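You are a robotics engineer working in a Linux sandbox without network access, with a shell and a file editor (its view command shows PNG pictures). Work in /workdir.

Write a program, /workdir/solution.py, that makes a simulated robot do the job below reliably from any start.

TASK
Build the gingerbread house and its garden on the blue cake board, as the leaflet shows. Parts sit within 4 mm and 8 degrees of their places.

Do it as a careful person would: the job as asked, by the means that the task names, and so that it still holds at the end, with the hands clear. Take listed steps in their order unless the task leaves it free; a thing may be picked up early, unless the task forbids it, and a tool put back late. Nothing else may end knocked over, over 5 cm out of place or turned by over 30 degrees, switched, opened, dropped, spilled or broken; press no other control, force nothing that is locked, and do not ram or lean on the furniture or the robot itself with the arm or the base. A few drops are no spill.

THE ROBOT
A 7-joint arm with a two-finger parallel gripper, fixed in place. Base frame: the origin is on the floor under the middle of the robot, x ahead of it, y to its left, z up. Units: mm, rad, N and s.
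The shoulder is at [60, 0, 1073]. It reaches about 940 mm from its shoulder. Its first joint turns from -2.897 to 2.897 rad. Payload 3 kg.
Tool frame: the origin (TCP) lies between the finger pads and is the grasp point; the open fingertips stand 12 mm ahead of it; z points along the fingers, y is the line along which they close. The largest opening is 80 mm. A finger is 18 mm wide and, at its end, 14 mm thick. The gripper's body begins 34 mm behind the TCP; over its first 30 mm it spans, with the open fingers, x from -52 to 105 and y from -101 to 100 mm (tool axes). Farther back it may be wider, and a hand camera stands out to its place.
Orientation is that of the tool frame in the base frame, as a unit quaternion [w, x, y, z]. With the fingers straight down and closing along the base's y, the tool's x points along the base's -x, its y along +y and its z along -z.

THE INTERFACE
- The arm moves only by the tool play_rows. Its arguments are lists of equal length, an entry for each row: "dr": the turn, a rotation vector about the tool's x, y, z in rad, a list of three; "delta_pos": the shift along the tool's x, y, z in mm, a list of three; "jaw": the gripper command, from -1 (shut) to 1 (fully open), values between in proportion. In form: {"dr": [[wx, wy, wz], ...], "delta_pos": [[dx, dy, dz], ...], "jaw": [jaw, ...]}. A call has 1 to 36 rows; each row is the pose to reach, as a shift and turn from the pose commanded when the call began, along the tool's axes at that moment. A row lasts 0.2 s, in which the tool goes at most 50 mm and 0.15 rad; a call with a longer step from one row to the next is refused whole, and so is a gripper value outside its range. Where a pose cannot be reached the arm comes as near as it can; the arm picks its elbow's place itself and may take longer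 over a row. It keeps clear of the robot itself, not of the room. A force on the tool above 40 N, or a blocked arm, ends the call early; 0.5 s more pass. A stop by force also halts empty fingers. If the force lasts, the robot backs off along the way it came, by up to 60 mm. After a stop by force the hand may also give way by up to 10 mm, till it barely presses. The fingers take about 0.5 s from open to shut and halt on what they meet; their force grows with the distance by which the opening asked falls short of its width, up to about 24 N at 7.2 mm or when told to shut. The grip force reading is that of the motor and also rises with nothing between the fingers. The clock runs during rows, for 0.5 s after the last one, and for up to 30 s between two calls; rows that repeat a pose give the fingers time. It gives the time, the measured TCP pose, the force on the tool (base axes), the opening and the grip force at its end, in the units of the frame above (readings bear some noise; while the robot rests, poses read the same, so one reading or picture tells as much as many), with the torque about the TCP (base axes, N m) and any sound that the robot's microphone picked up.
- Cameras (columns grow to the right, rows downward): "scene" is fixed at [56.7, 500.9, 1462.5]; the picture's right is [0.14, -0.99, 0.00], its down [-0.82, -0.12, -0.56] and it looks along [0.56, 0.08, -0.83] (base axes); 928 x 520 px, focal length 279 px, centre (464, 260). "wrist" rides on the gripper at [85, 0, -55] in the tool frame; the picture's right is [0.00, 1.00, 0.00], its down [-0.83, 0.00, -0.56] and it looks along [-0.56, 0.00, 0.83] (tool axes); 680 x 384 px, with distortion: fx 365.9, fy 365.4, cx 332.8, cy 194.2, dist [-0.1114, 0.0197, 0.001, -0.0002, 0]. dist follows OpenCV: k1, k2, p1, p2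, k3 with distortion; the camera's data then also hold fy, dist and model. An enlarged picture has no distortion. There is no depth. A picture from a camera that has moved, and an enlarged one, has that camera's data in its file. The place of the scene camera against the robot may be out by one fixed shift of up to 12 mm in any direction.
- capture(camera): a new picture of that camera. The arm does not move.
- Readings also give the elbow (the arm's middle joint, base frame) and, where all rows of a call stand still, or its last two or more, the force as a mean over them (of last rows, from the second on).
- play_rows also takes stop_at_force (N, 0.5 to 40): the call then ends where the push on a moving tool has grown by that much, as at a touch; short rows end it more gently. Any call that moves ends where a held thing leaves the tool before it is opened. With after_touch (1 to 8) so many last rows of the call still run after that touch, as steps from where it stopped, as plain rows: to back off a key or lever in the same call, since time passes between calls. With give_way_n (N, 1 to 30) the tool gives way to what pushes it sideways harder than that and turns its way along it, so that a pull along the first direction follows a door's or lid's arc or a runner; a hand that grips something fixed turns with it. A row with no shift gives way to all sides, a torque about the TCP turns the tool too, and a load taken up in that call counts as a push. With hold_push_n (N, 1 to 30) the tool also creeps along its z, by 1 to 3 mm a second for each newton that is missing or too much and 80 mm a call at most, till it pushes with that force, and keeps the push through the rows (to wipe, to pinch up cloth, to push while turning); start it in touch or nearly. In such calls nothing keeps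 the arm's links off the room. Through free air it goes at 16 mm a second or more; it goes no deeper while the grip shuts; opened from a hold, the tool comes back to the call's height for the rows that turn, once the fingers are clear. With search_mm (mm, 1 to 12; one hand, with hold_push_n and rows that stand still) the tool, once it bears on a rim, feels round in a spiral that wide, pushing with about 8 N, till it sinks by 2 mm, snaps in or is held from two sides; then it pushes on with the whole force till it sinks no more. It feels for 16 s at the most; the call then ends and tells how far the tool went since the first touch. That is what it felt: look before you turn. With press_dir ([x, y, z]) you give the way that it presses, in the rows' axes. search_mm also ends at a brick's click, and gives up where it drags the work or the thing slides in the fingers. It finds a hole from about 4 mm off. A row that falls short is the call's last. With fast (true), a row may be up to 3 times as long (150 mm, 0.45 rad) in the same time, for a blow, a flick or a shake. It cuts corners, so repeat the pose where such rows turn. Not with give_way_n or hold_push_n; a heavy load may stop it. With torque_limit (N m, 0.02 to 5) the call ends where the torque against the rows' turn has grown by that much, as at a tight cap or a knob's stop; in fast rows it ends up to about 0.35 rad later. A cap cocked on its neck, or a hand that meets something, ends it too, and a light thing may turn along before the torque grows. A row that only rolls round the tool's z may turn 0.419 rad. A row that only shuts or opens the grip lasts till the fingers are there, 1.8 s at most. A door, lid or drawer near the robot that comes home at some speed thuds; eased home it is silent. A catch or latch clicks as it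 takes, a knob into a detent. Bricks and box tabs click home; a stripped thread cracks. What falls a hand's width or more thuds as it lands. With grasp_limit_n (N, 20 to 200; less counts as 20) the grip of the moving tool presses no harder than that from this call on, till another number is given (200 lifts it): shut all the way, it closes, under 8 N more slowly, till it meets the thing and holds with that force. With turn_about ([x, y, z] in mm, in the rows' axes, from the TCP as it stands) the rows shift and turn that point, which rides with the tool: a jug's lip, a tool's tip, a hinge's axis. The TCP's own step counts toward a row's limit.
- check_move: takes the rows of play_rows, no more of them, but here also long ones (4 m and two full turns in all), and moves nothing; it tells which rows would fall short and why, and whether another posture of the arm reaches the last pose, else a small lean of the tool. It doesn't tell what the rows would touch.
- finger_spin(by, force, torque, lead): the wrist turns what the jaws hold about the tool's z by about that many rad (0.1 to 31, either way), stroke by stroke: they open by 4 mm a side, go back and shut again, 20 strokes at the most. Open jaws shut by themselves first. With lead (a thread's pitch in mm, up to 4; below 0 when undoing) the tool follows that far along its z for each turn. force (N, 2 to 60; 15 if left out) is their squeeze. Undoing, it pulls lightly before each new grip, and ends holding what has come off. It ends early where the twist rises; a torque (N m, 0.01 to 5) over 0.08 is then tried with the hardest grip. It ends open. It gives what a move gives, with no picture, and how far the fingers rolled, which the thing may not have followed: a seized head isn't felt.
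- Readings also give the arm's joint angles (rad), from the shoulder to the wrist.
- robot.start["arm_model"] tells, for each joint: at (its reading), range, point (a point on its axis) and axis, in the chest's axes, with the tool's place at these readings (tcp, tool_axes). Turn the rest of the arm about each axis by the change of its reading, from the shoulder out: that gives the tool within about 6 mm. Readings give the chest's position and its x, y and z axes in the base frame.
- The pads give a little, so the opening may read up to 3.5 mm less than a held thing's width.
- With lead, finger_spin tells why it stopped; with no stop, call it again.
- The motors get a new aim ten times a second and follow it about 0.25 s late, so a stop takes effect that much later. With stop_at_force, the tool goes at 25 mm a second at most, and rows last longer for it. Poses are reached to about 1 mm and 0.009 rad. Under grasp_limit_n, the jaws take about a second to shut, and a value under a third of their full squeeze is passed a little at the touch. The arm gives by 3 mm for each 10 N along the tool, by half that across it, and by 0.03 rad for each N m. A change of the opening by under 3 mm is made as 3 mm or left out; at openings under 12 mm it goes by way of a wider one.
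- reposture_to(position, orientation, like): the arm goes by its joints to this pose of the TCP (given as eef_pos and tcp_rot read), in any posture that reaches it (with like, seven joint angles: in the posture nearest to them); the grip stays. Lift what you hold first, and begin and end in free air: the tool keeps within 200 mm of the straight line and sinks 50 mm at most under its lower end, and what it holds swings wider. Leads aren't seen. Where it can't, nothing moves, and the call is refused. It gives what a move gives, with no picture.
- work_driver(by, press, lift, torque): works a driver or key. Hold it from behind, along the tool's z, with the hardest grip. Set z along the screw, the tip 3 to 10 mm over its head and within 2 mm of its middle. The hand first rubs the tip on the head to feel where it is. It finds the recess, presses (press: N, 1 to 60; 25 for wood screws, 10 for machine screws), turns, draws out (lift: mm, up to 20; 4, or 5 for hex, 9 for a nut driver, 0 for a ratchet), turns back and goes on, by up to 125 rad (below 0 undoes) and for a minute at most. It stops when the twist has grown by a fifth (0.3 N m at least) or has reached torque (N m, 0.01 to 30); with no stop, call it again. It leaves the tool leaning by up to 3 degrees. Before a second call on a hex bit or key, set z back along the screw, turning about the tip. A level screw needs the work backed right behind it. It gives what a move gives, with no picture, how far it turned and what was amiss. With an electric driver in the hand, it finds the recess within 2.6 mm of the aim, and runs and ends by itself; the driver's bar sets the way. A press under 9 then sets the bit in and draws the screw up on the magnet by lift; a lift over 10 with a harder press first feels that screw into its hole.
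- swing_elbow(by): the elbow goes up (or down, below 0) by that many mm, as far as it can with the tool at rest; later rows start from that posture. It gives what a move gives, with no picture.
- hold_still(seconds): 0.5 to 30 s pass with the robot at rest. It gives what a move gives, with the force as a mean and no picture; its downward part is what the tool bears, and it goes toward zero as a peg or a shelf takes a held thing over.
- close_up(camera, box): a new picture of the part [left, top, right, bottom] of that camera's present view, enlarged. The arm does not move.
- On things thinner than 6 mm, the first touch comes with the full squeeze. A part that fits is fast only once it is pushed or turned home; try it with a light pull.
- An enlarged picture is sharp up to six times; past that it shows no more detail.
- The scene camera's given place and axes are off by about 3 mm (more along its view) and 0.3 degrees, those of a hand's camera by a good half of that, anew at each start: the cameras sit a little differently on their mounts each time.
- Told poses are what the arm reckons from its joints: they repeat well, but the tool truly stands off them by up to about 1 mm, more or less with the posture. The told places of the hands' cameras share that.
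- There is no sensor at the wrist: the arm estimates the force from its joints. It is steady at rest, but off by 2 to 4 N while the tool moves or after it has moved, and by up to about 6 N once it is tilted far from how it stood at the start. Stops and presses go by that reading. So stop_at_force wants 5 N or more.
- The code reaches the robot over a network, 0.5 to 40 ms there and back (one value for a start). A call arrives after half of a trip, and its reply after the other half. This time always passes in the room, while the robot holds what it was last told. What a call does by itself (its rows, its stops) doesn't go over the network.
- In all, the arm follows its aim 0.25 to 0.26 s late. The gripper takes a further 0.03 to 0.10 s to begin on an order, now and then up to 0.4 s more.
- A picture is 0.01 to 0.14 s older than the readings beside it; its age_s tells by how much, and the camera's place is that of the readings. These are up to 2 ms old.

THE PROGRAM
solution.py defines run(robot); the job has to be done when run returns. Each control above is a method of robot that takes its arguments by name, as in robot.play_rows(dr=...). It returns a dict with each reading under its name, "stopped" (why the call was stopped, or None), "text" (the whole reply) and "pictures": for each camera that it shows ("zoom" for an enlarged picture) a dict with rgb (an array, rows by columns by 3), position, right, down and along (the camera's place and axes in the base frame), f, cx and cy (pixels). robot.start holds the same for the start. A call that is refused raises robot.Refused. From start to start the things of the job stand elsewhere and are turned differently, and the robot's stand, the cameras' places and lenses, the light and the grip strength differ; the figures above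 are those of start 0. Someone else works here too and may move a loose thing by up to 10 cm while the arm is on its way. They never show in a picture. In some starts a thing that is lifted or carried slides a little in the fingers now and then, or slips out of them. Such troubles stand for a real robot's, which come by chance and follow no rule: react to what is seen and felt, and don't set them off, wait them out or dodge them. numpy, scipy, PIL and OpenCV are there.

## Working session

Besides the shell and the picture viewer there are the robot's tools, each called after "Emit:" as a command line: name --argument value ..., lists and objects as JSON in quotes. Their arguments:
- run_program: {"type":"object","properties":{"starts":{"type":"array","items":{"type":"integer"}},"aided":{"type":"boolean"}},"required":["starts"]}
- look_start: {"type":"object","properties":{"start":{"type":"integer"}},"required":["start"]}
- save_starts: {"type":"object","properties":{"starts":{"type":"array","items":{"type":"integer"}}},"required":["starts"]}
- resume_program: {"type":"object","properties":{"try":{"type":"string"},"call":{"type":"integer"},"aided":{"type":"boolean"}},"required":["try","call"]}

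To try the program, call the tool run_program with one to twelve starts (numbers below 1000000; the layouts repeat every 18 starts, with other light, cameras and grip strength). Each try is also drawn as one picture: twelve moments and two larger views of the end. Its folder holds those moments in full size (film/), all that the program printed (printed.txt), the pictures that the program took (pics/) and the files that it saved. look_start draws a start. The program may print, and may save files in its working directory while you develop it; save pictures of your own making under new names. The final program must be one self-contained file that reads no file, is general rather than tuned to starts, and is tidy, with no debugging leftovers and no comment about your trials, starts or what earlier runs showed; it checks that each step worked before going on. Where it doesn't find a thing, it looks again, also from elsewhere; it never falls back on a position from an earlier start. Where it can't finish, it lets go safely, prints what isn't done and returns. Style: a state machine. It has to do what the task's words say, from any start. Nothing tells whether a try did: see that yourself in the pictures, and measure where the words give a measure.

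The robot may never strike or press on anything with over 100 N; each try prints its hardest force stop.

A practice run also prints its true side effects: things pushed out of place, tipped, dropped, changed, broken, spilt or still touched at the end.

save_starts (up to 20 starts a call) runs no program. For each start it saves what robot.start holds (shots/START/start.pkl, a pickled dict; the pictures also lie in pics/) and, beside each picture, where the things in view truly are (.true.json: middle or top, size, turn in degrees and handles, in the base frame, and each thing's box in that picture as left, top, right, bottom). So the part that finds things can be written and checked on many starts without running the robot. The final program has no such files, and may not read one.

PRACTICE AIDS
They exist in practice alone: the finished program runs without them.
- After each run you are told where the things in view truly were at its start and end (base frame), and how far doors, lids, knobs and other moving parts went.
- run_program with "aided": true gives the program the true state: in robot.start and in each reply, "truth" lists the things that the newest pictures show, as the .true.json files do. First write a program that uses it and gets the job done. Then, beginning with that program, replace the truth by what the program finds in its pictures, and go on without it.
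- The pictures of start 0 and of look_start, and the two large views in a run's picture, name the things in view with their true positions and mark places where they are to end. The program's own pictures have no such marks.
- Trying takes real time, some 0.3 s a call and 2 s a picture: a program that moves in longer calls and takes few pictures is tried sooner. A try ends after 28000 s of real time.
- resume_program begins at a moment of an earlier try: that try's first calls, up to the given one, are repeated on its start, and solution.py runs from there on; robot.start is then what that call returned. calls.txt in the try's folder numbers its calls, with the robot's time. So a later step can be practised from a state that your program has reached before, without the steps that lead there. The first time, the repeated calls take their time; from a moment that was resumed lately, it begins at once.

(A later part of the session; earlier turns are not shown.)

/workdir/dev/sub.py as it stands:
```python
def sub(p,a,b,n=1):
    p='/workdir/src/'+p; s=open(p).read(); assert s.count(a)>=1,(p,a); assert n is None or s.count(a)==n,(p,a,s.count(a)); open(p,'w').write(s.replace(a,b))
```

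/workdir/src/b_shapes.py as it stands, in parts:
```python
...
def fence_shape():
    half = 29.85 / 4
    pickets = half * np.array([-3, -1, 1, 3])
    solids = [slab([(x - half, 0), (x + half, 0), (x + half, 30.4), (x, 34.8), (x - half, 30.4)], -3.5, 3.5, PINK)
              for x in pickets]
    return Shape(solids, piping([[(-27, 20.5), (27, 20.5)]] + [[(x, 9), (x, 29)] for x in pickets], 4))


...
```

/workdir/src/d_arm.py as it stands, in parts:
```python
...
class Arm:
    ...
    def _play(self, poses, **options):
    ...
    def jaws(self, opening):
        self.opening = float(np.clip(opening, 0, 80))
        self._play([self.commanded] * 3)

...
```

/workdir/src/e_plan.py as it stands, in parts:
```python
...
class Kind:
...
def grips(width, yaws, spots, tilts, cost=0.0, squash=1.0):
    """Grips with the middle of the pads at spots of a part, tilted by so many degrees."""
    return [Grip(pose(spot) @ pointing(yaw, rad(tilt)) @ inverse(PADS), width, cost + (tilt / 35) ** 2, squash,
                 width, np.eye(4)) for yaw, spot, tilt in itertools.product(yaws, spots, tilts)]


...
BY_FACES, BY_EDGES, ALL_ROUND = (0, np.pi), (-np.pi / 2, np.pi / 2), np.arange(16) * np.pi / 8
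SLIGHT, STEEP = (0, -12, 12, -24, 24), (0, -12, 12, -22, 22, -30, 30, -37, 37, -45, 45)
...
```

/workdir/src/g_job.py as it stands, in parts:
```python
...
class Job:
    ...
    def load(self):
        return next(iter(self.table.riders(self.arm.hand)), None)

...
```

```bash
cd /workdir && cp -r src src_bak5 && cat dev/sub.py && cd dev && python3 - <<'EOF'
from sub import sub
sub('d_arm', '''        self.opening = 80.0
        self.hand''', '''        self.opening, self.pinching = 80.0, False
        self.hand''')
sub('d_arm', '''        return self.grip_force > 0.7 and self.width > self.opening + 0.3
''', '''        if self.pinching:
            return self.width > self.opening - 0.1
        return self.grip_force > 0.7 and self.width > self.opening + 0.3
''')
sub('d_arm', '''        self.opening = float(np.clip(opening, 0, 80))
        self._play([self.commanded] * 3)

    def home_jaws(self):
        """The jaws step by whole millimetres from where they stand; from their end stop they come to exact openings."""
        for opening in (74, 77.7, 80):
            self.jaws(opening)
''', '''        self.opening, self.pinching = float(np.clip(opening, 0, 80)), False
        self._play([self.commanded] * 3)

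    def jaws_miss(self, opening):
        """Works the jaws, and tells by how much they stand wider than asked."""
        self.jaws(opening)
        return self.width - opening

    def trim_jaws(self, width):
        """Readies the empty jaws for a pinch at this width.

        They step by whole millimetres from where they stand, and only a long stroke changes the odd fraction."""
        for stroke in range(40):
            if abs(np.mean([self.jaws_miss(width - PINCH + wider) for wider in (3, 7, 10, 14)])) < 0.15:
                break
            self.jaws(4 + stroke * 2.7 % 7)

    def pinch(self, width):
        """Shuts trimmed jaws on a brittle thing by their least step, which ends a hair under its width."""
        if abs(self.jaws_miss(width - PINCH + 3)) < 0.38:
            self.jaws(width - 0.2)
            self.pinching = True
''')
sub('d_arm', '''MOST_ROWS = 30
''', '''MOST_ROWS = 30
PINCH = 0.65                    # how far under its width the jaws shut on a brittle thing
''')
sub('g_job', '''            arm.home_jaws()
''', '''            arm.trim_jaws(plan.grip.width)
''')
sub('g_job', '''            arm.jaws(plan.grip.width + 3)
            arm.jaws(plan.grip.width - part.kind.squeeze)
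''', '''            if part.kind.brittle:
                arm.pinch(plan.grip.width)
            else:
                arm.jaws(plan.grip.width + 3)
                arm.jaws(plan.grip.width - part.kind.squeeze)
''')
sub('e_plan', '''    'fence': Kind(fence_shape(), 2, grips(60, BY_EDGES, [(0, 0, 23), (0, 0, 27)], SLIGHT), 0.7, drops=(1,), brittle=True),
''', '''    'fence': Kind(fence_shape(), 2, grips(60, BY_EDGES, [(0, 0, 23), (0, 0, 27)], SLIGHT), PINCH, drops=(1,)),
''')
sub('e_plan', '''    brittle: bool = False
''', '''
    @property
    def brittle(self):
        return self.squeeze == PINCH
''')
EOF
cat sum.sh; cd ..; for s in 6 10 11; do echo == $s; dev/sum.sh 028_start$s 150; done
```

```text
def sub(p,a,b,n=1):
    p='/workdir/src/'+p; s=open(p).read(); assert s.count(a)>=1,(p,a); assert n is None or s.count(a)==n,(p,a,s.count(a)); open(p,'w').write(s.replace(a,b))
#!/bin/bash
# sum.sh RUN : one line per event
grep -E "^(APPR|LOST|FINI|SEEK|PUT|BACK|SET_|SURV|INSP|Trace)|ident|short|stopped|REFU|MOVED|crack|thud|snap" /workdir/runs/$1*/trace.txt | sed -e 's/: the force on the tool changed[^.]*//' -e 's/; the commanded.*//' -e 's/, /,/g' -e 's/-0\.0\b/0/g' -e 's/\b0\.0\b/0/g' -e 's/ real[0-9]*//' -e 's/ t[0-9]* / /' -e 's/ (1 is at the shoulder)//' -e 's/another posture.*//' -e 's/stopped in row/STOP/' -e 's/APPROACH/AP/' -e 's/ drop 0 / /' -e 's/ try 0//' -e 's/ grip / /' -e 's/ True / /' -e 's/^ *//' -e 's/ err\[.*//' | cut -c1-${2:-110}
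== 6
SURVEY @18 
AP @25 gable [1.2 0 86.7|37.4 0 176.1] open 21/21 try 1
ident gable [49,50] [0.92,0.92,0.92] [-0.2 0.2 0.1|0 0.1 0] 
AP @51 gable [1.2 0 86.7|37.4 0 176.1] LEAN12 open 60/21 try 1
#71 play n12 d[7.2,0,16.1] f[-0.9,-2.8,0.9] w6.7 g10 STOP 8
BACK_OFF @72 
#76 play n14 d[8.1,0,18.3] f[-1.0,-1.7,0.6] w6.7 g9 STOP 14
#84 play n12 d[7.2,0,16.2] f[1.5,-0.4,1.2] w6.7 g9 STOP 7
BACK_OFF @85 
#91 play n12 d[6.9,0,15.7] f[0.3,-1.5,0.6] w6.7 g10 STOP 8
BACK_OFF @92 
held gable [96] as 0.86 best 0.95 MOVED [0 -0.4 -0.3|0 0.7 -0.2] 
#98 play n12 d[7.1,0,15.5] f[-0.6,-1.1,2.4] w6.7 g10 STOP 10
BACK_OFF @99 
#105 play n12 d[7.5,0,16.3] f[-0.7,-2.4,1.3] w6.7 g9 STOP 11
BACK_OFF @106 
#110 play n14 d[8.3,0,18.2] f[-1.9,-0.6,-1.2] w6.7 g9 STOP 12
ident gable [123,124] [0.26,0.48,0.43] [-0.1 4.3 0.8|0.1 0.1 -7.3] 
SEEK @124 
ident gable [127,130,134] [0.28,0.51,0.82,0.44,0.5,0.82,0.44,0.49,0.82,0.43,0.49,0.81,0.34,0.34,0.42,0.17,0.18,0.23,0.2,0.21,0.23,0.19,0.19,0.23] [-10
ident gable [138,142] [0.94,0.94,0.94,0.51,0.59,0.94,0.44,0.53,0.52,0.44,0.5,0.47,0.57,0.59,0.94,0.22,0.27,0.31,0.16,0.2,0.28,0.14,0.17,0.18] [-10.0 -
AP @143 gable [0 0 87.0|0 0 180.0] open 21/21 try 2
ident gable [171,172] [0.9,0.9,0.9] [0.2 -0.5 0.4|-0.1 0 0.1] 
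AP @173 wall [0 0 45.0|0 0 180.0] open 21/21 try 1
held wall [200] as 0.80 best 0.89 MOVED [0 -0.4 -0.1|0 0.2 -0.2] 
ident wall [208,209] [0.76,0.76,0.76] [-0.9 -0.2 0|-0.2 0 -0.1] 
AP @210 wall [0 0 45.0|0 0 180.0] open 21/21 try 1
ident wall [242,243] [0.81,0.81,0.81] [0.4 -0.4 0|-0.1 0 -0.1] 
AP @244 door [0 4.6 35.9|-9.4 9.4 89.6] open 44/44 try 1
ident door [278,279] [0.67,0.67,0.67] [0.2 0 0|0 0 0.3] 
AP @280 roof [7.7 0 23.4|-18.8 0 179.0] open 42/42 try 1
held roof [305] as 0.83 best 0.90 MOVED [1.2 -0.4 -0.9|0.2 0.6 0] 
ident roof [314,315] [0.94,0.94,0.94] [0.1 -0.1 0.5|-0.2 -0.1 0] 
AP @316 roof [7.2 0 23.3|0 -22.0 0] open 42/42 try 1
ident roof [346,347] [0.87,0.87,0.87] [0.2 0.1 0.4|0 -0.1 -0.2] 
AP @348 chimney [0 0 35.0|0 0 180.0] open 40/40 try 1
held chimney [367] as 0.86 best 0.95 MOVED [0.3 -0.3 -1.1|0 0 0] 
held chimney [372] as 0.78 best 0.96 MOVED [-0.2 0 -1.2|0 -1.1 0] 
ident chimney [377,378] [0.84,0.85,0.84] [0.1 0.1 0|-0.3 0 -0.4] 
AP @379 dark tree [0 0 54.0|0 0 90.0] open 48/48 try 1
held dark tree [397] as 0.70 best 0.78 MOVED [-0.6 -0.3 -0.5|0.4 0.3 0] 
ident dark tree [410,411] [0.83,0.84,0.84] [0.8 0.2 0|0.1 0 0.4] 
AP @412 dark tree [0 -0.6 53.9|9.4 9.4 -89.6] open 48/48 try 1
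held dark tree [432,433] as 0.70 best 0.82 MOVED [-1.4 -0.3 -0.2|0.4 0.9 0] 
ident dark tree [447,448] [0.83,0.83,0.84] [0.2 0.1 0|0.1 0 -0.3] 
AP @449 pale tree [0 -1.1 53.8|17.3 -17.3 88.8] open 48/42 try 1
held pale tree [467] as 0.82 best 0.95 MOVED [-0.8 0.1 -0.7|0 0.1 0] 
ident pale tree [486,487] [0.89,0.89,0.89] [0.2 -0.2 0|-0.1 0 0.1] 
AP @488 pale tree [0 -1.5 53.6|23.5 -23.5 87.8] open 48/42 try 1
held pale tree [519] as 0.72 best 0.79 MOVED [1.3 0 -2.1|-0.1 -0.5 0] 
#521 play n11 d[7.5,0,13.3] f[-0.9,-1.2,-1.5] w33.9 g6 STOP 6
BACK_OFF @522 
#525 play n11 d[7.6,0,13.3] f[-1.2,-1.7,-0.4] w33.9 g6 STOP 6
BACK_OFF @526 
#531 play n11 d[7.4,0,13.2] f[-0.9,-2.7,-0.6] w33.9 g6 STOP 7
BACK_OFF @532 
ident pale tree [542,543] [0.81,0.81,0.81] [-0.5 -0.3 0|0 -0.1 0.5] 
AP @544 purple gumdrop [0 -1.1 20.8|17.3 -17.3 88.8] open 34/34 drop 4.0 try 1
ident purple gumdrop [579,580] [0.82,0.84,0.86] [0.2 -0.3 0|0.1 0 -0.1] 
AP @581 orange gumdrop [0.4 1.0 20.8|-21.6 -14.4 -110.9] open 34/34 drop 2.0 try 1
short row 2,3 (row 2: joint 5,6 at its end; short by 69.0 mm and 0.244 rad; 
short row 1,2,3 (row 1: joint 5,6 at its end; short by 41.0 mm and 0.192 rad; 
short row 2,3 (row 2: joint 5,6 at its end; short by 115.0 mm and 0.262 rad; 
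short row 1,2,3 (row 1: joint 5,6 at its end; short by 41.0 mm and 0.192 rad; 
short row 2,3 (row 2: joint 5,6 at its end; short by 70.0 mm and 0.349 rad; 
short row 1,2,3,4 (row 1: joint 5,6 at its end; short by 41.0 mm and 0.192 rad; 
short row 2,3 (row 2: joint 5,6 at its end; short by 119.0 mm and 0.367 rad; 
short row 1,2,3,4 (row 1: joint 5,6 at its end; short by 41.0 mm and 0.192 rad; 
short row 2,3,4 (row 2: joint 5,6 at its end; short by 18.0 mm and 0.14 rad; 
short row 1,2,3,4 (row 1: joint 5,6 at its end; short by 41.0 mm and 0.192 rad; 
short row 2,3,4 (row 2: joint 5,6 at its end; short by 36.0 mm and 0.175 rad; 
short row 1,2,3,4 (row 1: joint 5,6 at its end; short by 41.0 mm and 0.192 rad; 
short row 2,3 (row 2: joint 5,6 at its end; short by 67.0 mm and 0.384 rad; 
short row 1,2,3 (row 1: joint 5,6 at its end; short by 41.0 mm and 0.192 rad; 
short row 2,3 (row 2: joint 5,6 at its end; short by 113.0 mm and 0.384 rad; 
short row 1,2,3 (row 1: joint 5,6 at its end; short by 41.0 mm and 0.192 rad; 
short row 2,3,4 (row 2: joint 5,6 at its end; short by 17.0 mm and 0.157 rad; 
short row 1,2,3 (row 1: joint 5,6 at its end; short by 41.0 mm and 0.192 rad; 
short row 2,3,4 (row 2: joint 5,6 at its end; short by 30.0 mm and 0.175 rad; 
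short row 1,2,3 (row 1: joint 5,6 at its end; short by 41.0 mm and 0.192 rad; 
SEEK @630 
short row 2,3 (row 2: joint 5,6 at its end; short by 154.0 mm and 0.401 rad; 
short row 1,2,3 (row 1: joint 5,6 at its end; short by 41.0 mm and 0.192 rad; 
short row 2,3 (row 2: joint 5,6 at its end; short by 84.0 mm and 0.122 rad; 
short row 1,2,3 (row 1: joint 5,6 at its end; short by 41.0 mm and 0.192 rad; 
short row 2,3,4 (row 2: joint 5,6 at its end; short by 34.0 mm and 0.244 rad; 
short row 1,2,3 (row 1: joint 5,6 at its end; short by 19.0 mm and 0.157 rad; 
short row 2,3,4 (row 2: joint 5,6 at its end; short by 9.0 mm and 0.052 rad; 
short row 1,2,3 (row 1: joint 5,6 at its end; short by 19.0 mm and 0.157 rad; 
short row 2,3,4,5 (row 2: joint 5,6 at its end; short by 41.0 mm and 0.332 rad; 
short row 1,2,3 (row 1: joint 6,7 at its end; short by 81.0 mm and 0.367 rad; 
short row 2,3,4 (row 2: joint 5,6 at its end; short by 31.0 mm and 0.209 rad; 
short row 1,2,3 (row 1: joint 6,7 at its end; short by 81.0 mm and 0.367 rad; 
ident orange gumdrop [637,645,652] [0.88,0.88,0.88,0.88,0.88,0.88,0.9,0.89,0.89,0.88,0.88,0.88,0.89,0.89,0.89,0.51,0.5,0.5,0.52,0.5,0.59,0.45,0.52,0.6
short row 2,3 (row 2: joint 5,6 at its end; short by 97.0 mm and 0.419 rad; 
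short row 1,2,3,4 (row 1: joint 5,6 at its end; short by 35.0 mm and 0.559 rad; 
short row 2,3 (row 2: joint 5,6 at its end; short by 31.0 mm and 0.07 rad; 
short row 1,2,3,4 (row 1: joint 5,6 at its end; short by 35.0 mm and 0.559 rad; 
ident orange gumdrop [661,666] [0.77,0.82,0.81,0.81,0.79,0.8,0.71,0.8,0.8,0.7,0.79,0.79,0.72,0.82,0.81,0.3,0.37,0.37,0.28,0.42,0.36,0.34,0.36,0.36] [0
AP @667 yellow gumdrop [0 -1.1 20.8|17.3 -17.3 88.8] open 34/34 drop 4.0 try 1
ident yellow gumdrop [703,704] [0.85,0.86,0.88] [-0.1 -0.4 0|0 0 0] 
AP @705 fence [0 0 30.0|0 0 90.0] open 74/74 drop 1.0 try 1
#722 play n3 d[0,0,0] f[0,0.2,-0.3] w58.9 g0 STOP 3: the held thing left the tool
SEEK @724 
ident fence [727,730,734] [0.27,0.28,0.35,0.83,0.85,0.83,0.69,0.85,0.78,0.55,0.84,0.79,0.66,0.79,0.52,0.56,0.89,0.59,0.29,0.36,0.32] at[114.3 648.4 74
ident fence [738,742] [0.86,0.74,0.76,0.23,0.23,0.23,0.3,0.3,0.33,0,0,0,0.65,0.6,0.6,0,0,0,0,0,0] at[115.1 648.1 742.0|0 -0.1 137.4] 
FINISH @742 
== 10
SURVEY @20 
AP @27 gable [0.6 0 86.9|18.8 0 179.0] open 21/21 try 1
ident gable [55,56] [0.9,0.89,0.89] [0 0.3 0.3|0.1 0 -0.1] 
AP @57 gable [0.6 0 86.9|18.8 0 179.0] LEAN12 open 61/21 try 1
#78 play n12 d[3.6,0,17.0] f[-2.7,-1.0,1.8] w5.8 g14 STOP 9
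BACK_OFF @79 
#82 play n14 d[4.1,0,19.6] f[-2.2,-0.9,1.3] w5.8 g14 STOP 9
ident gable [98,99] [0.88,0.88,0.88] [0.4 0 0.3|0.1 -0.1 -0.1] 
AP @100 wall [0 0 45.0|0 0 180.0] open 21/21 try 1
ident wall [136,137] [0.78,0.78,0.78] [-0.7 0 0|0 0 0.2] 
AP @138 wall [0 0 45.0|0 0 180.0] open 21/21 try 1
held wall [153] as 0.74 best 0.93 MOVED [0.5 0.1 13.5|0 1.4 0] 
#166 play n13 d[0.3,0,18.0] f[-1.4,-1.4,0.4] w5.1 g13 STOP 13
ident wall [172,173] [0.85,0.85,0.85] [-0.9 -0.1 0|-0.1 0 0.1] 
AP @174 door [0 4.6 35.9|-9.4 9.4 89.6] open 44/44 try 1
held door [194,195] as 0.64 best 0.75 MOVED [-0.3 -0.1 -0.4|0.1 -0.8 0] 
ident door [211,212] [0.68,0.68,0.68] [0.1 -0.2 0|0 0 0.1] 
AP @213 roof [6.8 0 29.1|-46.6 0 173.9] LEAN10 open 49/42 try 1
#237 play n11 d[-5.6,0,14.4] f[-1.5,-1.3,1.8] w27.8 g14 STOP 11
held roof [238,239] as 0.70 best 0.83 MOVED [0.3 0.6 -0.4|-0.7 0.8 -0.4] 
ident roof [244,245] [0.93,0.93,0.93] [0.3 -0.7 0.7|-0.3 -0.1 0.1] 
AP @247 roof [8.3 -1.5 23.1|23.5 -23.5 87.8] open 41/41
#266 play n10 d[7.4,0,13.0] f[-2.3,0.1,1.8] w27.2 g12 STOP 10
ident roof [272,273] [0.89,0.89,0.89] [-0.1 1.0 0.9|0.3 0 0] 
AP @274 roof [6.8 0 23.1|-46.6 0 173.9] open 42/42 try 2
#296 play n11 d[-5.6,0,14.1] f[-0.1,1.3,0.8] w28.2 g14 STOP 11
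ident roof [302,303] [0.89,0.89,0.89] [0.1 0 0.3|0 -0.1 0] 
AP @304 chimney [0 0 35.0|0 0 180.0] open 40/40 try 1
ident chimney [335,336] [0.79,0.79,0.8] [0.9 -0.8 0|0.2 0.3 0.6] 
AP @337 dark tree [0 0 54.0|0 0 -90.0] open 48/48 try 1
ident dark tree [364,365] [0.74,0.74,0.74] [0.2 0.1 0|0.1 0 -0.1] 
AP @366 dark tree [0 -0.6 53.9|9.4 9.4 -89.6] open 48/48 try 1
ident dark tree [397,398] [0.8,0.8,0.8] [0 -0.2 0|0 0 0.1] 
AP @399 pale tree [0 -1.1 53.8|17.3 -17.3 88.8] open 48/42 try 1
held pale tree [418] as 0.76 best 0.94 MOVED [-0.5 0.2 -0.9|-0.3 -0.5 -0.1] 
ident pale tree [436,437] [0.89,0.88,0.88] [0.5 -0.4 0|-0.1 0 0.3] 
AP @438 pale tree [0 -1.1 53.8|17.3 -17.3 88.8] open 48/42 try 1
held pale tree [460] as 0.45 best 0.94 MOVED [-0.1 0 0.1|-3.4 -0.6 0.2] 
ident pale tree [483,484] [0.8,0.8,0.8] [0.1 -0.2 0|0.1 -0.1 -0.4] 
AP @485 purple gumdrop [0.8 0.8 20.8|-25.8 -10.7 -133.0] open 34/34 drop 4.0 try 1
held purple gumdrop [503,504] as 0.65 best 0.73 MOVED [-0.1 0.5 -0.2|-0.1 -0.9 0] 
ident purple gumdrop [519,520] [0.84,0.85,0.85] [0.2 0.2 0|-0.1 0 -0.1] 
AP @521 orange gumdrop [-1.0 0.4 20.8|-4.3 -21.7 -22.2] open 34/34 drop 4.0 try 1
held orange gumdrop [538,539] as 0.53 best 0.61 MOVED [-0.2 -0.1 0.7|0 0.6 0] 
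ident orange gumdrop [551,552] [0.8,0.81,0.82] [-0.4 0.3 0|0 0 -0.1] 
AP @553 yellow gumdrop [0.4 1.0 20.8|-21.6 -14.4 -110.9] open 34/34 drop 4.0 try 1
ident yellow gumdrop [584,585] [0.81,0.81,0.84] [-0.9 -1.9 0.1|0.2 0 0] 
AP @586 fence [0 0 30.0|0 0 90.0] open 74/74 drop 1.0 try 1
SEEK @606 
ident fence [609,612,616] False [0.16,0.19,0.36,0.3,0.21,0.28,0.3,0.27,0.31,0.25,0.28,0.26,0.26,0.21,0.34,0.27,0.21,0.37,0.24,0.21,0.23] at[258.8 574.
AP @617 fence [0 0 30.0|0 0 90.0] open 74/74 drop 1.0 try 1
held fence [637,638] as 0.30 best 0.90 MOVED [-0.4 0.2 6.8|0 -0.3 0] 
ident fence [650,651] [0.88,0.88,0.88] [-0.4 -0.1 0.1|0.3 0 0.2] 
SURVEY @651 
ident fence [654,657] [0.21,0.46,0.51,0.02,0.02,0.02,0.6,0.62,0.58,0.54,0.61,0.62,0.61,0.61,0.64,0.57,0.65,0.63,0.56,0.65,0.66,0.65,0.64,0.64] at[261.
FINISH @659 
== 11
SURVEY @17 
AP @24 gable [0 0 87.0|0 0 180.0] open 21/21 try 1
ident gable [55,56] [0.95,0.95,0.95] [-0.2 0.3 0.2|0.2 0 0.2] 
AP @57 gable [1.2 0 86.7|37.4 0 176.1] open 21/21 try 1
held gable [76] as 0.83 best 0.95 MOVED [4.7 -0.1 10.4|0 -0.3 -0.1] 
ident gable [86,87] [0.94,0.94,0.94] [0.2 -0.4 0.4|0 -0.1 0] 
AP @88 wall [0 0 45.0|0 0 180.0] open 21/21 try 1
ident wall [121,122] [0.87,0.87,0.87] [0.7 0.2 0|-0.1 0 0] 
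AP @123 wall [0 0 45.0|0 0 180.0] open 21/21 try 1
#152 play n12 d[0,0,17.1] f[-0.9,0.3,2.7] w6.5 g24 STOP 12
ident wall [158,159] [0.72,0.72,0.78] [0 0.2 0|0.1 0 0] 
AP @160 door [0 4.6 35.9|-9.4 9.4 89.6] open 44/44 try 1
held door [180,181] as 0.49 best 0.77 MOVED [-0.4 -0.3 -1.1|0 -0.6 0] 
ident door [194,195] [0.71,0.71,0.71] [0.5 0.1 0|0 0 -0.1] 
AP @196 roof [6.8 0 23.1|-46.6 0 173.9] open 42/42 try 1
ident roof [226,227] [0.95,0.95,0.95] [0.2 -0.1 0.5|0.1 -0.3 0.1] 
AP @228 roof [6.8 0 29.1|0 -30.0 0] LEAN10 open 49/42 try 1
held roof [253] as 0.66 best 0.80 MOVED [-0.2 0.1 0.6|0.4 1.0 -1.0] 
ident roof [258,259] [0.92,0.92,0.93] [1.0 -3.3 0.7|-0.4 0.1 0.2] 
SEEK @259 
ident roof [262,265,269] [0.87,0.87,0.87,0.87,0.87,0.87,0.15,0.18,0.19,0.09,0.26,0.21,0.16,0.15,0.15,0.17,0.28,0.25,0.16,0.27,0.27,0.16,0.25,0.24] [1.
ident roof [273,277] [0.95,0.95,0.95,0.94,0.94,0.95,0.07,0.18,0.23,0.09,0.21,0.22,0.18,0.18,0.22,0.1,0.15,0.16,0.13,0.18,0.22,0.15,0.2,0.2] [1.2 -3.2 
AP @278 roof [7.7 0 23.4|0 -12.0 0] open 42/42 try 2
ident roof [304,305] [0.93,0.93,0.93] [0.2 0.1 0.3|-0.2 0 -0.1] 
AP @306 chimney [0.6 0 34.9|18.8 0 179.0] open 40/40 try 1
held chimney [325] as 0.51 best 0.65 MOVED [-1.0 -0.2 -1.6|0 -1.2 0] 
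held chimney [331] as 0.74 best 0.93 MOVED [0 0.3 1.4|0 -2.9 0.1] 
ident chimney [336,337] [0.83,0.83,0.83] [0.1 0.4 0|-0.2 0.1 0] 
AP @338 dark tree [0 0 54.0|0 0 90.0] open 48/48 try 1
held dark tree [356] as 0.54 best 0.63 MOVED [-0.4 0.5 -0.5|-0.1 0.1 0] 
ident dark tree [367,368] [0.7,0.7,0.7] [0.1 0.4 0|-0.2 0 -0.1] 
AP @369 dark tree [0 0.6 53.9|-9.4 9.4 89.6] open 48/48 try 1
held dark tree [386,387] as 0.60 best 0.75 MOVED [-1.0 0.1 -0.3|0.1 0.1 0] 
ident dark tree [400,401] [0.84,0.84,0.84] [0.1 -0.2 0|-0.2 0 0] 
AP @402 pale tree [0 1.1 53.8|-17.3 -17.3 -88.8] open 48/42 try 1
held pale tree [425] as 0.30 best 0.90 MOVED [0.3 0.3 0.8|-4.6 -1.6 0.2] 
ident pale tree [452,453] [0.96,0.96,0.96] [0 -0.7 0.1|-0.1 0 -1.2] 
AP @454 pale tree [0 1.1 53.8|-17.3 -17.3 -88.8] open 48/42 try 1
held pale tree [477] as 0.87 best 0.95 MOVED [-0.2 0.3 -0.5|-0.5 -0.6 0.1] 
ident pale tree [491,492] [0.96,0.96,0.95] [0 0.2 0|-0.1 0 -0.5] 
AP @493 purple gumdrop [0.4 1.0 20.8|-21.6 -14.4 -110.9] open 34/34 drop 4.0 try 1
ident purple gumdrop [530,531] [0.88,0.88,0.89] [0.3 0.4 0|-0.1 0 0.1] 
AP @532 orange gumdrop [-0.8 0.8 20.8|-8.6 -20.9 -44.4] open 34/34 drop 2.0 try 1
short row 2,3 (row 2: joint 5,6 at its end; short by 61.0 mm and 0.314 rad; 
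short row 1,2,3 (row 1: joint 5,6 at its end; short by 35.0 mm and 0.122 rad; 
short row 2,3 (row 2: joint 5,6 at its end; short by 106.0 mm and 0.332 rad; 
short row 1,2,3 (row 1: joint 5,6 at its end; short by 35.0 mm and 0.122 rad; 
short row 2,3 (row 2: joint 6 at its end; short by 64.0 mm and 0.227 rad; 
short row 1,2,3 (row 1: joint 5,6 at its end; short by 35.0 mm and 0.122 rad; 
short row 2,3 (row 2: joint 5,6 at its end; short by 104.0 mm and 0.244 rad; 
short row 1,2,3 (row 1: joint 5,6 at its end; short by 35.0 mm and 0.122 rad; 
short row 2,3,4 (row 2: joint 5,6 at its end; short by 14.0 mm and 0.157 rad; 
short row 1,2,3 (row 1: joint 5,6 at its end; short by 35.0 mm and 0.122 rad; 
short row 2,3,4 (row 2: joint 5,6 at its end; short by 29.0 mm and 0.192 rad; 
short row 1,2,3 (row 1: joint 5,6 at its end; short by 35.0 mm and 0.122 rad; 
short row 2,3,4 (row 2: joint 5,6 at its end; short by 11.0 mm and 0.087 rad; 
short row 1,2,3 (row 1: joint 5,6 at its end; short by 35.0 mm and 0.122 rad; 
short row 2,3,4 (row 2: joint 5,6 at its end; short by 23.0 mm and 0.105 rad; 
short row 1,2,3 (row 1: joint 5,6 at its end; short by 35.0 mm and 0.122 rad; 
short row 2,3,4 (row 2: joint 5,6 at its end; short by 11.0 mm and 0.105 rad; 
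short row 1,2,3,4 (row 1: joint 5,6 at its end; short by 35.0 mm and 0.122 rad; 
short row 2,3 (row 2: joint 5,6 at its end; short by 61.0 mm and 0.349 rad; 
short row 1,2,3,4 (row 1: joint 5,6 at its end; short by 35.0 mm and 0.122 rad; 
SEEK @580 
short row 2,3 (row 2: joint 5,6 at its end; short by 145.0 mm and 0.349 rad; 
short row 1,2,3 (row 1: joint 5,6 at its end; short by 35.0 mm and 0.122 rad; 
short row 2,3 (row 2: joint 5,6 at its end; short by 73.0 mm and 0.087 rad; 
short row 1,2,3 (row 1: joint 5,6 at its end; short by 35.0 mm and 0.122 rad; 
short row 2,3,4 (row 2: joint 5,6 at its end; short by 32.0 mm and 0.227 rad; 
short row 1,2,3 (row 1: joint 5,6 at its end; short by 20.0 mm and 0.14 rad; 
short row 2,3,4 (row 2: joint 5,6 at its end; short by 4.0 mm and 0.035 rad; 
short row 1,2,3 (row 1: joint 5,6 at its end; short by 20.0 mm and 0.14 rad; 
short row 2,3,4,5 (row 2: joint 5,6 at its end; short by 35.0 mm and 0.279 rad; 
short row 1,2,3 (row 1: joint 6,7 at its end; short by 90.0 mm and 0.349 rad; 
short row 2,3,4 (row 2: joint 5,6 at its end; short by 20.0 mm and 0.14 rad; 
short row 1,2,3 (row 1: joint 6,7 at its end; short by 90.0 mm and 0.349 rad; 
ident orange gumdrop [587,595,602] [0.9,0.91,0.91,0.91,0.91,0.91,0.9,0.9,0.91,0.9,0.91,0.91,0.91,0.91,0.91,0.53,0.49,0.54,0.54,0.66,0.47,0.57,0.58,0.6
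short row 2,3 (row 2: joint 5,6 at its end; short by 93.0 mm and 0.384 rad; 
short row 1,2,3,4 (row 1: joint 5,6 at its end; short by 35.0 mm and 0.541 rad; 
short row 2,3 (row 2: joint 5,6 at its end; short by 11.0 mm and 0.035 rad; 
short row 1,2,3,4 (row 1: joint 5,6 at its end; short by 35.0 mm and 0.541 rad; 
ident orange gumdrop [611,616] [0.77,0.82,0.81,0.84,0.84,0.83,0.18,0.43,0.53,0.17,0.42,0.53,0.18,0.42,0.64,0.51,0.56,0.55,0.39,0.43,0.41,0.5,0.61,0.56
AP @617 yellow gumdrop [-0.8 0.8 20.8|-8.6 -20.9 -44.4] open 34/34 drop 4.0 try 1
ident yellow gumdrop [649,650] [0.92,0.92,0.92] [-0.2 0.2 0|0 0 0.1] 
AP @651 fence [0 0 30.0|0 0 90.0] open 74/74 drop 1.0 try 1
SEEK @670 
ident fence [673,676,680] [0.28,0.24,0.27,0.83,0.61,0.73,0.75,0.84,0.89,0.44,0.06,0.31,0.56,0.84,0.87,0.23,0.29,0.24,0.19,0.35,0.34] at[238.1 501.8 74
ident fence [684,688] [0.53,0.5,0.55,0,0,0,0,0,0,0,0,0,0,0,0,0,0,0,0,0,0] at[236.7 502.5 742.0|0.1 0 -40.2] 
FINISH @688 Traceback (most recent call last):
  File "<stdin>", line 2, in <module>
  File "/workdir/dev/sub.py", line 2, in sub
    p='/workdir/src/'+p; s=open(p).read(); assert s.count(a)>=1,(p,a); assert n is None or s.count(a)==n,(p,a,s.count(a)); open(p,'w').write(s.replace(a,b))
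                           ~~~~^^^
FileNotFoundError: [Errno 2] No such file or directory: '/workdir/src/d_arm'
```

```bash
cd /workdir/dev && sed -i "s|p='/workdir/src/'+p;|p='/workdir/src/'+p+('' if p.endswith('.py') else '.py');|" sub.py && python3 - <<'EOF'
from sub import sub
sub('d_arm', '''        self.opening = 80.0
        self.hand''', '''        self.opening, self.pinching = 80.0, False
        self.hand''')
sub('d_arm', '''        return self.grip_force > 0.7 and self.width > self.opening + 0.3
''', '''        if self.pinching:
            return self.width > self.opening - 0.1
        return self.grip_force > 0.7 and self.width > self.opening + 0.3
''')
sub('d_arm', '''        self.opening = float(np.clip(opening, 0, 80))
        self._play([self.commanded] * 3)

    def home_jaws(self):
        """The jaws step by whole millimetres from where they stand; from their end stop they come to exact openings."""
        for opening in (74, 77.7, 80):
            self.jaws(opening)
''', '''        self.opening, self.pinching = float(np.clip(opening, 0, 80)), False
        self._play([self.commanded] * 3)

    def jaws_miss(self, opening):
        """Works the jaws, and tells by how much they stand wider than asked."""
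        self.jaws(opening)
        return self.width - opening

    def trim_jaws(self, width):
        """Readies the empty jaws for a pinch at this width.

        They step by whole millimetres from where they stand, and only a long stroke changes the odd fraction."""
        for stroke in range(40):
            misses = [self.jaws_miss(width - PINCH + wider) for wider in (14, 10, 7, 3)]
            if np.abs(misses).max() < 0.35 and abs(np.mean(misses)) < 0.16:
                break
            self.jaws(4 + stroke * 2.7 % 7)

    def pinch(self, width):
        """Shuts trimmed jaws on a brittle thing by their least step, which ends a hair under its width."""
        if abs(self.jaws_miss(width - PINCH + 3)) < 0.38:
            self.jaws(width - 0.2)
            self.pinching = True
''')
sub('d_arm', '''MOST_ROWS = 30
''', '''MOST_ROWS = 30
PINCH = 0.65                    # how far under its width the jaws shut on a brittle thing
''')
sub('g_job', '''            arm.home_jaws()
''', '''            arm.trim_jaws(plan.grip.width)
''')
sub('g_job', '''            arm.jaws(plan.grip.width + 3)
            arm.jaws(plan.grip.width - part.kind.squeeze)
''', '''            if part.kind.brittle:
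                arm.pinch(plan.grip.width)
            else:
                arm.jaws(plan.grip.width + 3)
                arm.jaws(plan.grip.width - part.kind.squeeze)
''')
sub('e_plan', '''    'fence': Kind(fence_shape(), 2, grips(60, BY_EDGES, [(0, 0, 23), (0, 0, 27)], SLIGHT), 0.7, drops=(1,), brittle=True),
''', '''    'fence': Kind(fence_shape(), 2, grips(60, BY_EDGES, [(0, 0, 23), (0, 0, 27)], SLIGHT), PINCH, drops=(1,)),
''')
sub('e_plan', '''    brittle: bool = False
''', '''
    @property
    def brittle(self):
        return self.squeeze == PINCH
''')
EOF
python3 - <<'EOF'
import pickle,numpy as np
for run,a,b in (('028_start6',590,645),('028_start11',545,590)):
    L=pickle.load(open(f'/workdir/runs/{run}/log.pkl','rb'))
    print(run)
    for e in L:
        if e[0]=='state' and a<=e[2]<=b: print(e[1],end=' ')
        if e[0]=='call' and a<=e[1]<=b and 'joint angles' in e[4]: print(e[1],e[2][:5],np.round(e[4]['joint angles'],2).tolist(),np.round(e[4]['eef_pos']).tolist(),np.round(e[4]['elbow']).tolist())
print([(j['range']) for j in pickle.load(open('/workdir/shots/0/start.pkl','rb'))['arm_model']['joints']] )
EOF
```

```text
028_start6
591 play_ [0.43, 0.56, -0.18, 2.13, 1.1, 0.44, -1.92] [620.0, 138.0, 789.0] [281.0, 85.0, 1298.0]
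592 play_ [0.4, 0.62, -0.15, 2.1, 1.15, 0.42, -1.97] [620.0, 138.0, 765.0] [294.0, 86.0, 1284.0]
593 play_ [0.4, 0.62, -0.15, 2.1, 1.15, 0.42, -1.97] [619.0, 139.0, 765.0] [294.0, 87.0, 1283.0]
594 play_ [0.4, 0.62, -0.15, 2.1, 1.15, 0.42, -1.97] [619.0, 139.0, 765.0] [294.0, 87.0, 1283.0]
lift 595 play_ [0.41, 0.58, -0.16, 2.12, 1.11, 0.43, -1.93] [619.0, 139.0, 781.0] [285.0, 84.0, 1294.0]
596 play_ [0.43, 0.51, -0.19, 2.15, 1.05, 0.46, -1.87] [619.0, 138.0, 806.0] [272.0, 81.0, 1308.0]
carry 598 play_ [0.65, 0.75, 0.53, 1.82, 2.04, -0.5, -1.94] [404.0, 470.0, 810.0] [247.0, 196.0, 1256.0]
insert 601 play_ [0.7, 0.78, 0.48, 1.83, 1.98, -0.46, -1.86] [405.0, 470.0, 787.0] [244.0, 206.0, 1247.0]
604 play_ [0.71, 0.78, 0.47, 1.83, 1.98, -0.46, -1.85] [405.0, 470.0, 788.0] [244.0, 207.0, 1247.0]
605 play_ [0.7, 0.78, 0.47, 1.83, 1.98, -0.46, -1.86] [406.0, 470.0, 788.0] [245.0, 206.0, 1246.0]
606 play_ [0.73, 0.79, 0.45, 1.83, 1.96, -0.44, -1.83] [405.0, 471.0, 778.0] [243.0, 211.0, 1242.0]
release 609 play_ [0.73, 0.79, 0.45, 1.83, 1.96, -0.44, -1.83] [405.0, 471.0, 778.0] [243.0, 211.0, 1242.0]
610 play_ [0.68, 0.75, 0.51, 1.82, 2.04, -0.49, -1.92] [405.0, 470.0, 806.0] [245.0, 199.0, 1254.0]
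check seek 636 play_ [-0.39, 0.07, 1.41, 2.41, 2.84, -0.33, -2.8] [300.0, 326.0, 930.0] [124.0, 62.0, 1387.0]
643 play_ [-0.56, 0.62, 1.4, 2.22, 2.51, -0.58, -3.43] [391.0, 293.0, 930.0] [267.0, -35.0, 1323.0]
644 swing [-0.54, 0.56, 1.35, 2.2, 2.63, -0.55, -3.54] [391.0, 293.0, 930.0] [260.0, -26.0, 1330.0]
028_start11
545 play_ [0.23, 0.73, 0.06, 1.91, 0.78, 0.39, -1.68] [674.0, 187.0, 765.0] [323.0, 67.0, 1255.0]
lift 546 play_ [0.24, 0.69, 0.05, 1.92, 0.76, 0.42, -1.66] [674.0, 187.0, 781.0] [316.0, 66.0, 1265.0]
547 play_ [0.25, 0.63, 0.04, 1.95, 0.74, 0.45, -1.62] [674.0, 187.0, 806.0] [304.0, 65.0, 1280.0]
carry 549 play_ [0.26, 0.76, 0.74, 1.94, 1.9, -0.48, -2.13] [470.0, 392.0, 809.0] [300.0, 120.0, 1260.0]
550 swing [0.3, 0.74, 0.68, 1.92, 1.98, -0.44, -2.19] [470.0, 392.0, 809.0] [292.0, 127.0, 1264.0]
insert 553 play_ [0.37, 0.75, 0.61, 1.93, 1.92, -0.39, -2.1] [470.0, 392.0, 787.0] [291.0, 140.0, 1257.0]
556 play_ [0.43, 0.75, 0.53, 1.92, 1.94, -0.35, -2.11] [470.0, 392.0, 777.0] [286.0, 150.0, 1255.0]
release 559 play_ [0.44, 0.75, 0.53, 1.93, 1.94, -0.35, -2.1] [470.0, 392.0, 777.0] [285.0, 150.0, 1256.0]
560 play_ [0.33, 0.73, 0.65, 1.92, 1.99, -0.42, -2.19] [470.0, 391.0, 805.0] [289.0, 132.0, 1264.0]
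check seek 586 play_ [-1.08, 0.08, 1.95, 2.46, 2.78, -0.33, -2.74] [342.0, 269.0, 931.0] [126.0, 40.0, 1390.0]Traceback (most recent call last):
  File "<stdin>", line 8, in <module>
KeyError: 'joints'
```

```bash
cd /workdir; for s in 12 13 16 17 33; do echo == $s; dev/sum.sh 028_start$s 120 | grep -vE "^held|^#" | awk '/^short/{n++;next} {if(n)print "short x" n; n=0; print}' | grep -E "LEAN|try [2-9]|SEEK|LOST|BACK|PUT|short|False|SURV|FINI" | tr '\n' ';' | sed 's/BACK_OFF @/B/g'; echo; done
```

```text
== 12
SURVEY @17 ;SEEK @531 ;AP @551 yellow gumdrop [1.0 -0.4 20.8|4.3 21.7 -22.2] open 34/34 drop 4.0 try 2;FINISH @732 ;
== 13
SURVEY @19 ;B114 ;SEEK @581 ;ident fence [585,588,592] False [0.16,0.17,0.19,0.01,0.01,0.01,0.01,0.01,0.15,0.03,0.03,0.02,0.04,0.04,0.05,0.01,0.02,0.;SURVEY @632 ;AP @640 fence [0 0 30.0|0 0 90.0] open 74/74 drop 1.0 try 5;SEEK @648 ;ident fence [651,654,658] False [0.12,0.17,0.18,0.01,0.02,0.08,0.02,0.03,0.11,0,0.09,0.01,0,0.01,0.03,0.03,0.05,0.04,0.0;SURVEY @658 ;FINISH @664 ;
== 16
SURVEY @18 ;B73 ;B130 ;B141 ;SEEK @614 ;FINISH @632 ;
== 17
SURVEY @18 ;SEEK @570 ;ident fence [573,576,580] False [0.13,0.15,0.2,0.02,0.01,0.05,0.08,0.01,0.14,0.01,0.01,0.01,0.14,0.15,0.17,0.12,0.15,0.1;SURVEY @623 ;FINISH @631 ;
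== 33
SURVEY @17 ;AP @58 gable [1.2 0 86.7|37.4 0 176.1] LEAN12 open 60/21 try 1;FINISH @705 ;
```

```bash
cd /workdir; cat dev/tr.sh; dev/tr.sh 028_start6 51 143 | cut -c1-170 | grep -v "^ *#.* n[0-9]* d.*g[0-9]* *$" 
```

```text
#!/bin/bash
# tr.sh RUN FROM TO : trace without settle rows
awk -v a=$2 -v b=$3 '{ if (match($0,/[@#][0-9]+/)) c=substr($0,RSTART+1,RLENGTH-1)+0; if (c>=a && c<=b) print }' /workdir/runs/$1*/trace.txt | grep -v -E "play n[12] .* g[0-9]+ $" | sed -e 's/: the force on the tool changed.*//' -e 's/, /,/g' -e 's/-0\.0/0/g' -e 's/\b0\.0/0/g'| cut -c1-140
APPROACH @51 t101 real188 gable grip [1.2 0 86.7|37.4 0 176.1] LEAN12 open 60/21 drop 0 try 1
  fit rack [55,56] 0.79 [0.2 0.1 1.0|0 0 0.1]
  fit gable [55,56] 0.76 [-0.1 -0.3 0|-0.3 0.1 0] err[0.7,-0.9,1.4] 0 t0
GRASP @56 t110 real194 
  fit gable [58] 0.75 [0.4 -0.5 0|-0.2 0 -0.5] err[0.9,-1.3,1.4] -0 t0
LIFT @62 t119 real203 
CARRY @64 t122 real209 
  held gable [67] as 0.96 best 0.97   err[0.5,-1.0,0.1] -0 t0
  fit board [67] 0.84 [0.6 0.2 0.1|0 0 0.1] err[-0.6,-0.2,0.8] -0 t0
INSERT @67 t126 real216 
  held gable [69] as 0.94 best 0.96   err[0.8,-1.6,0.7] -0 t0
  fit board [69] 0.81 [-0.2 0 -0.1|0 0 0] err[-0.8,-0.1,0.6] -0 t0
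   #71 play n12 d[7.2,0,16.1] f[-0.9,-2.8,0.9] w6.7 g10 stopped in row 8
  held gable [72] as 0.94 best 0.96   err[1.3,-1.0,-0.2] -0 t1
  fit board [72] 0.82 [0.3 0.2 0|0 0 0] err[-0.5,-0.2,0.6] -0 t0
BACK_OFF @72 t131 real226 
   #76 play n14 d[8.1,0,18.3] f[-1.0,-1.7,0.6] w6.7 g9 stopped in row 14
  held gable [79] as 0.94 best 0.95   err[0.4,-1.0,0.7] -0 t0
  fit board [79] 0.83 [-0.3 -0.3 -0.1|0 0 0] err[-0.9,-0.1,0.6] -0 t0
INSERT @79 t141 real241 
  held gable [81] as 0.94 best 0.95   err[0.5,-1.0,1.3] -0 t0
  fit board [81] 0.79 [-0.1 0 0.1|0 0 0] err[-1.0,0,0.8] -0 t0
   #84 play n12 d[7.2,0,16.2] f[1.5,-0.4,1.2] w6.7 g9 stopped in row 7
  held gable [85] as 0.94 best 0.96   err[0.7,-0.7,0.7] 0 t0
  fit board [85] 0.81 [-0.2 0.1 0.2|0 0 0] err[-1.0,0.2,0.9] -0 t0
BACK_OFF @85 t148 real252 
  held gable [87] as 0.96 best 0.97   err[0.7,-1.0,1.2] 0 t0
  fit board [87] 0.82 [0.6 0.1 -0.1|0 0 0] err[-0.5,-0.1,0.5] -0 t0
INSERT @87 t150 real257 
  held gable [89] as 0.95 best 0.97   err[0.9,-1.3,0.8] 0 t0
  fit board [89] 0.81 [-0.3 -0.2 0.2|0 0 0] err[-0.8,0,0.8] -0 t0
   #91 play n12 d[6.9,0,15.7] f[0.3,-1.5,0.6] w6.7 g10 stopped in row 8
  held gable [92] as 0.95 best 0.96   err[0.2,-0.8,1.0] -0 t0
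  fit board [92] 0.82 [0.1 0.3 0.4|0 0 0] err[-0.6,0.1,1.0] -0 t0
BACK_OFF @92 t155 real267 
  held gable [94] as 0.96 best 0.96   err[0.4,-1.2,1.4] -0 t0
  fit board [94] 0.82 [0.2 0.1 0.1|0 0 0.1] err[-0.3,-0.1,0.8] -0 t0
INSERT @94 t158 real272 
  held gable [96] as 0.86 best 0.95 MOVED [0 -0.4 -0.3|0 0.7 -0.2]  err[1.1,-1.1,1.6] -0 t0
  fit board [96] 0.80 [-0.2 0 0.3|0 0 -0.1] err[-0.5,0.1,0.9] -0 t0
   #98 play n12 d[7.1,0,15.5] f[-0.6,-1.1,2.4] w6.7 g10 stopped in row 10
  held gable [99] as 0.91 best 0.95   err[3.0,-2.8,-0.5] -0 t6
  fit board [99] 0.83 [0.1 0 0.1|0 0 -0.1] err[-0.4,0,0.8] -0 t0
BACK_OFF @99 t164 real283 
  held gable [101] as 0.93 best 0.95   err[2.5,-2.3,0.2] -0 t6
  fit board [101] 0.83 [-0.2 -0.4 0|0 0 0] err[-0.9,-0.1,0.6] -0 t0
INSERT @101 t166 real287 
  held gable [103] as 0.91 best 0.95   err[3.3,-3.1,-0.2] -0 t6
  fit board [103] 0.81 [0.1 0.2 0|0 0 0] err[-0.7,0,0.7] -0 t0
   #105 play n12 d[7.5,0,16.3] f[-0.7,-2.4,1.3] w6.7 g9 stopped in row 11
  held gable [106] as 0.89 best 0.96   err[2.8,-3.1,-0.6] 0 t7
  fit board [106] 0.80 [0.2 0 0.2|0 0 -0.1] err[-0.5,-0.2,0.8] -0 t0
BACK_OFF @106 t172 real299 
   #110 play n14 d[8.3,0,18.2] f[-1.9,-0.6,-1.2] w6.7 g9 stopped in row 12
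  held gable [113] as 0.93 best 0.94   err[3.3,-3.1,-4.3] 0 t6
  fit board [113] 0.79 [-0.5 -0.3 -0.2|0 0 0] err[-1.1,0,0.4] -0 t0
INSERT @113 t182 real315 
  held gable [115] as 0.94 best 0.95   err[2.5,-3.2,-3.6] 0 t6
  fit board [115] 0.81 [-0.2 0.1 0.1|0 0 0] err[-1.1,0.2,0.8] -0 t0
  held gable [118] as 0.94 best 0.95   err[3.9,-2.9,-4.7] 1 t7
  fit board [118] 0.82 [0.3 0.2 0|0 0 0] err[-0.7,0.1,0.7] -0 t0
RELEASE @118 t188 real327 gable off [1.1 1.3 1.8|0 0.1 0.1]
CHECK @120 t193 real333 gable off [0 0 0|0 0 0]
  fit board [123,124] 0.59 [-0.2 -0.6 -0.2|-0.1 0 0] err[-1.2,-0.1,0.5] -0 t0
  ident gable [123,124] True [0.26,0.48,0.43] [-0.1 4.3 0.8|0.1 0.1 -7.3]  err[4.7,0.7,-6.0] -8 t7
SEEK @124 t199 real339 
  fit board [127,130,134] 0.65 [0.2 0.2 0.4|-0.2 0 0] err[-0.9,-0.1,1.0] -0 t0
  ident gable [127,130,134] True [0.28,0.51,0.82,0.44,0.5,0.82,0.44,0.49,0.82,0.43,0.49,0.81,0.34,0.34,0.42,0.17,0.18,0.23,0.2,0.21,0.23,0.1
EXAMINE @134 t214 real365 
  ident gable [138,142] True [0.94,0.94,0.94,0.51,0.59,0.94,0.44,0.53,0.52,0.44,0.5,0.47,0.57,0.59,0.94,0.22,0.27,0.31,0.16,0.2,0.28,0.14,0.
CHOOSE @142 t234 real391 
APPROACH @143 t234 real397 gable grip [0 0 87.0|0 0 180.0] open 21/21 drop 0 try 2
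```

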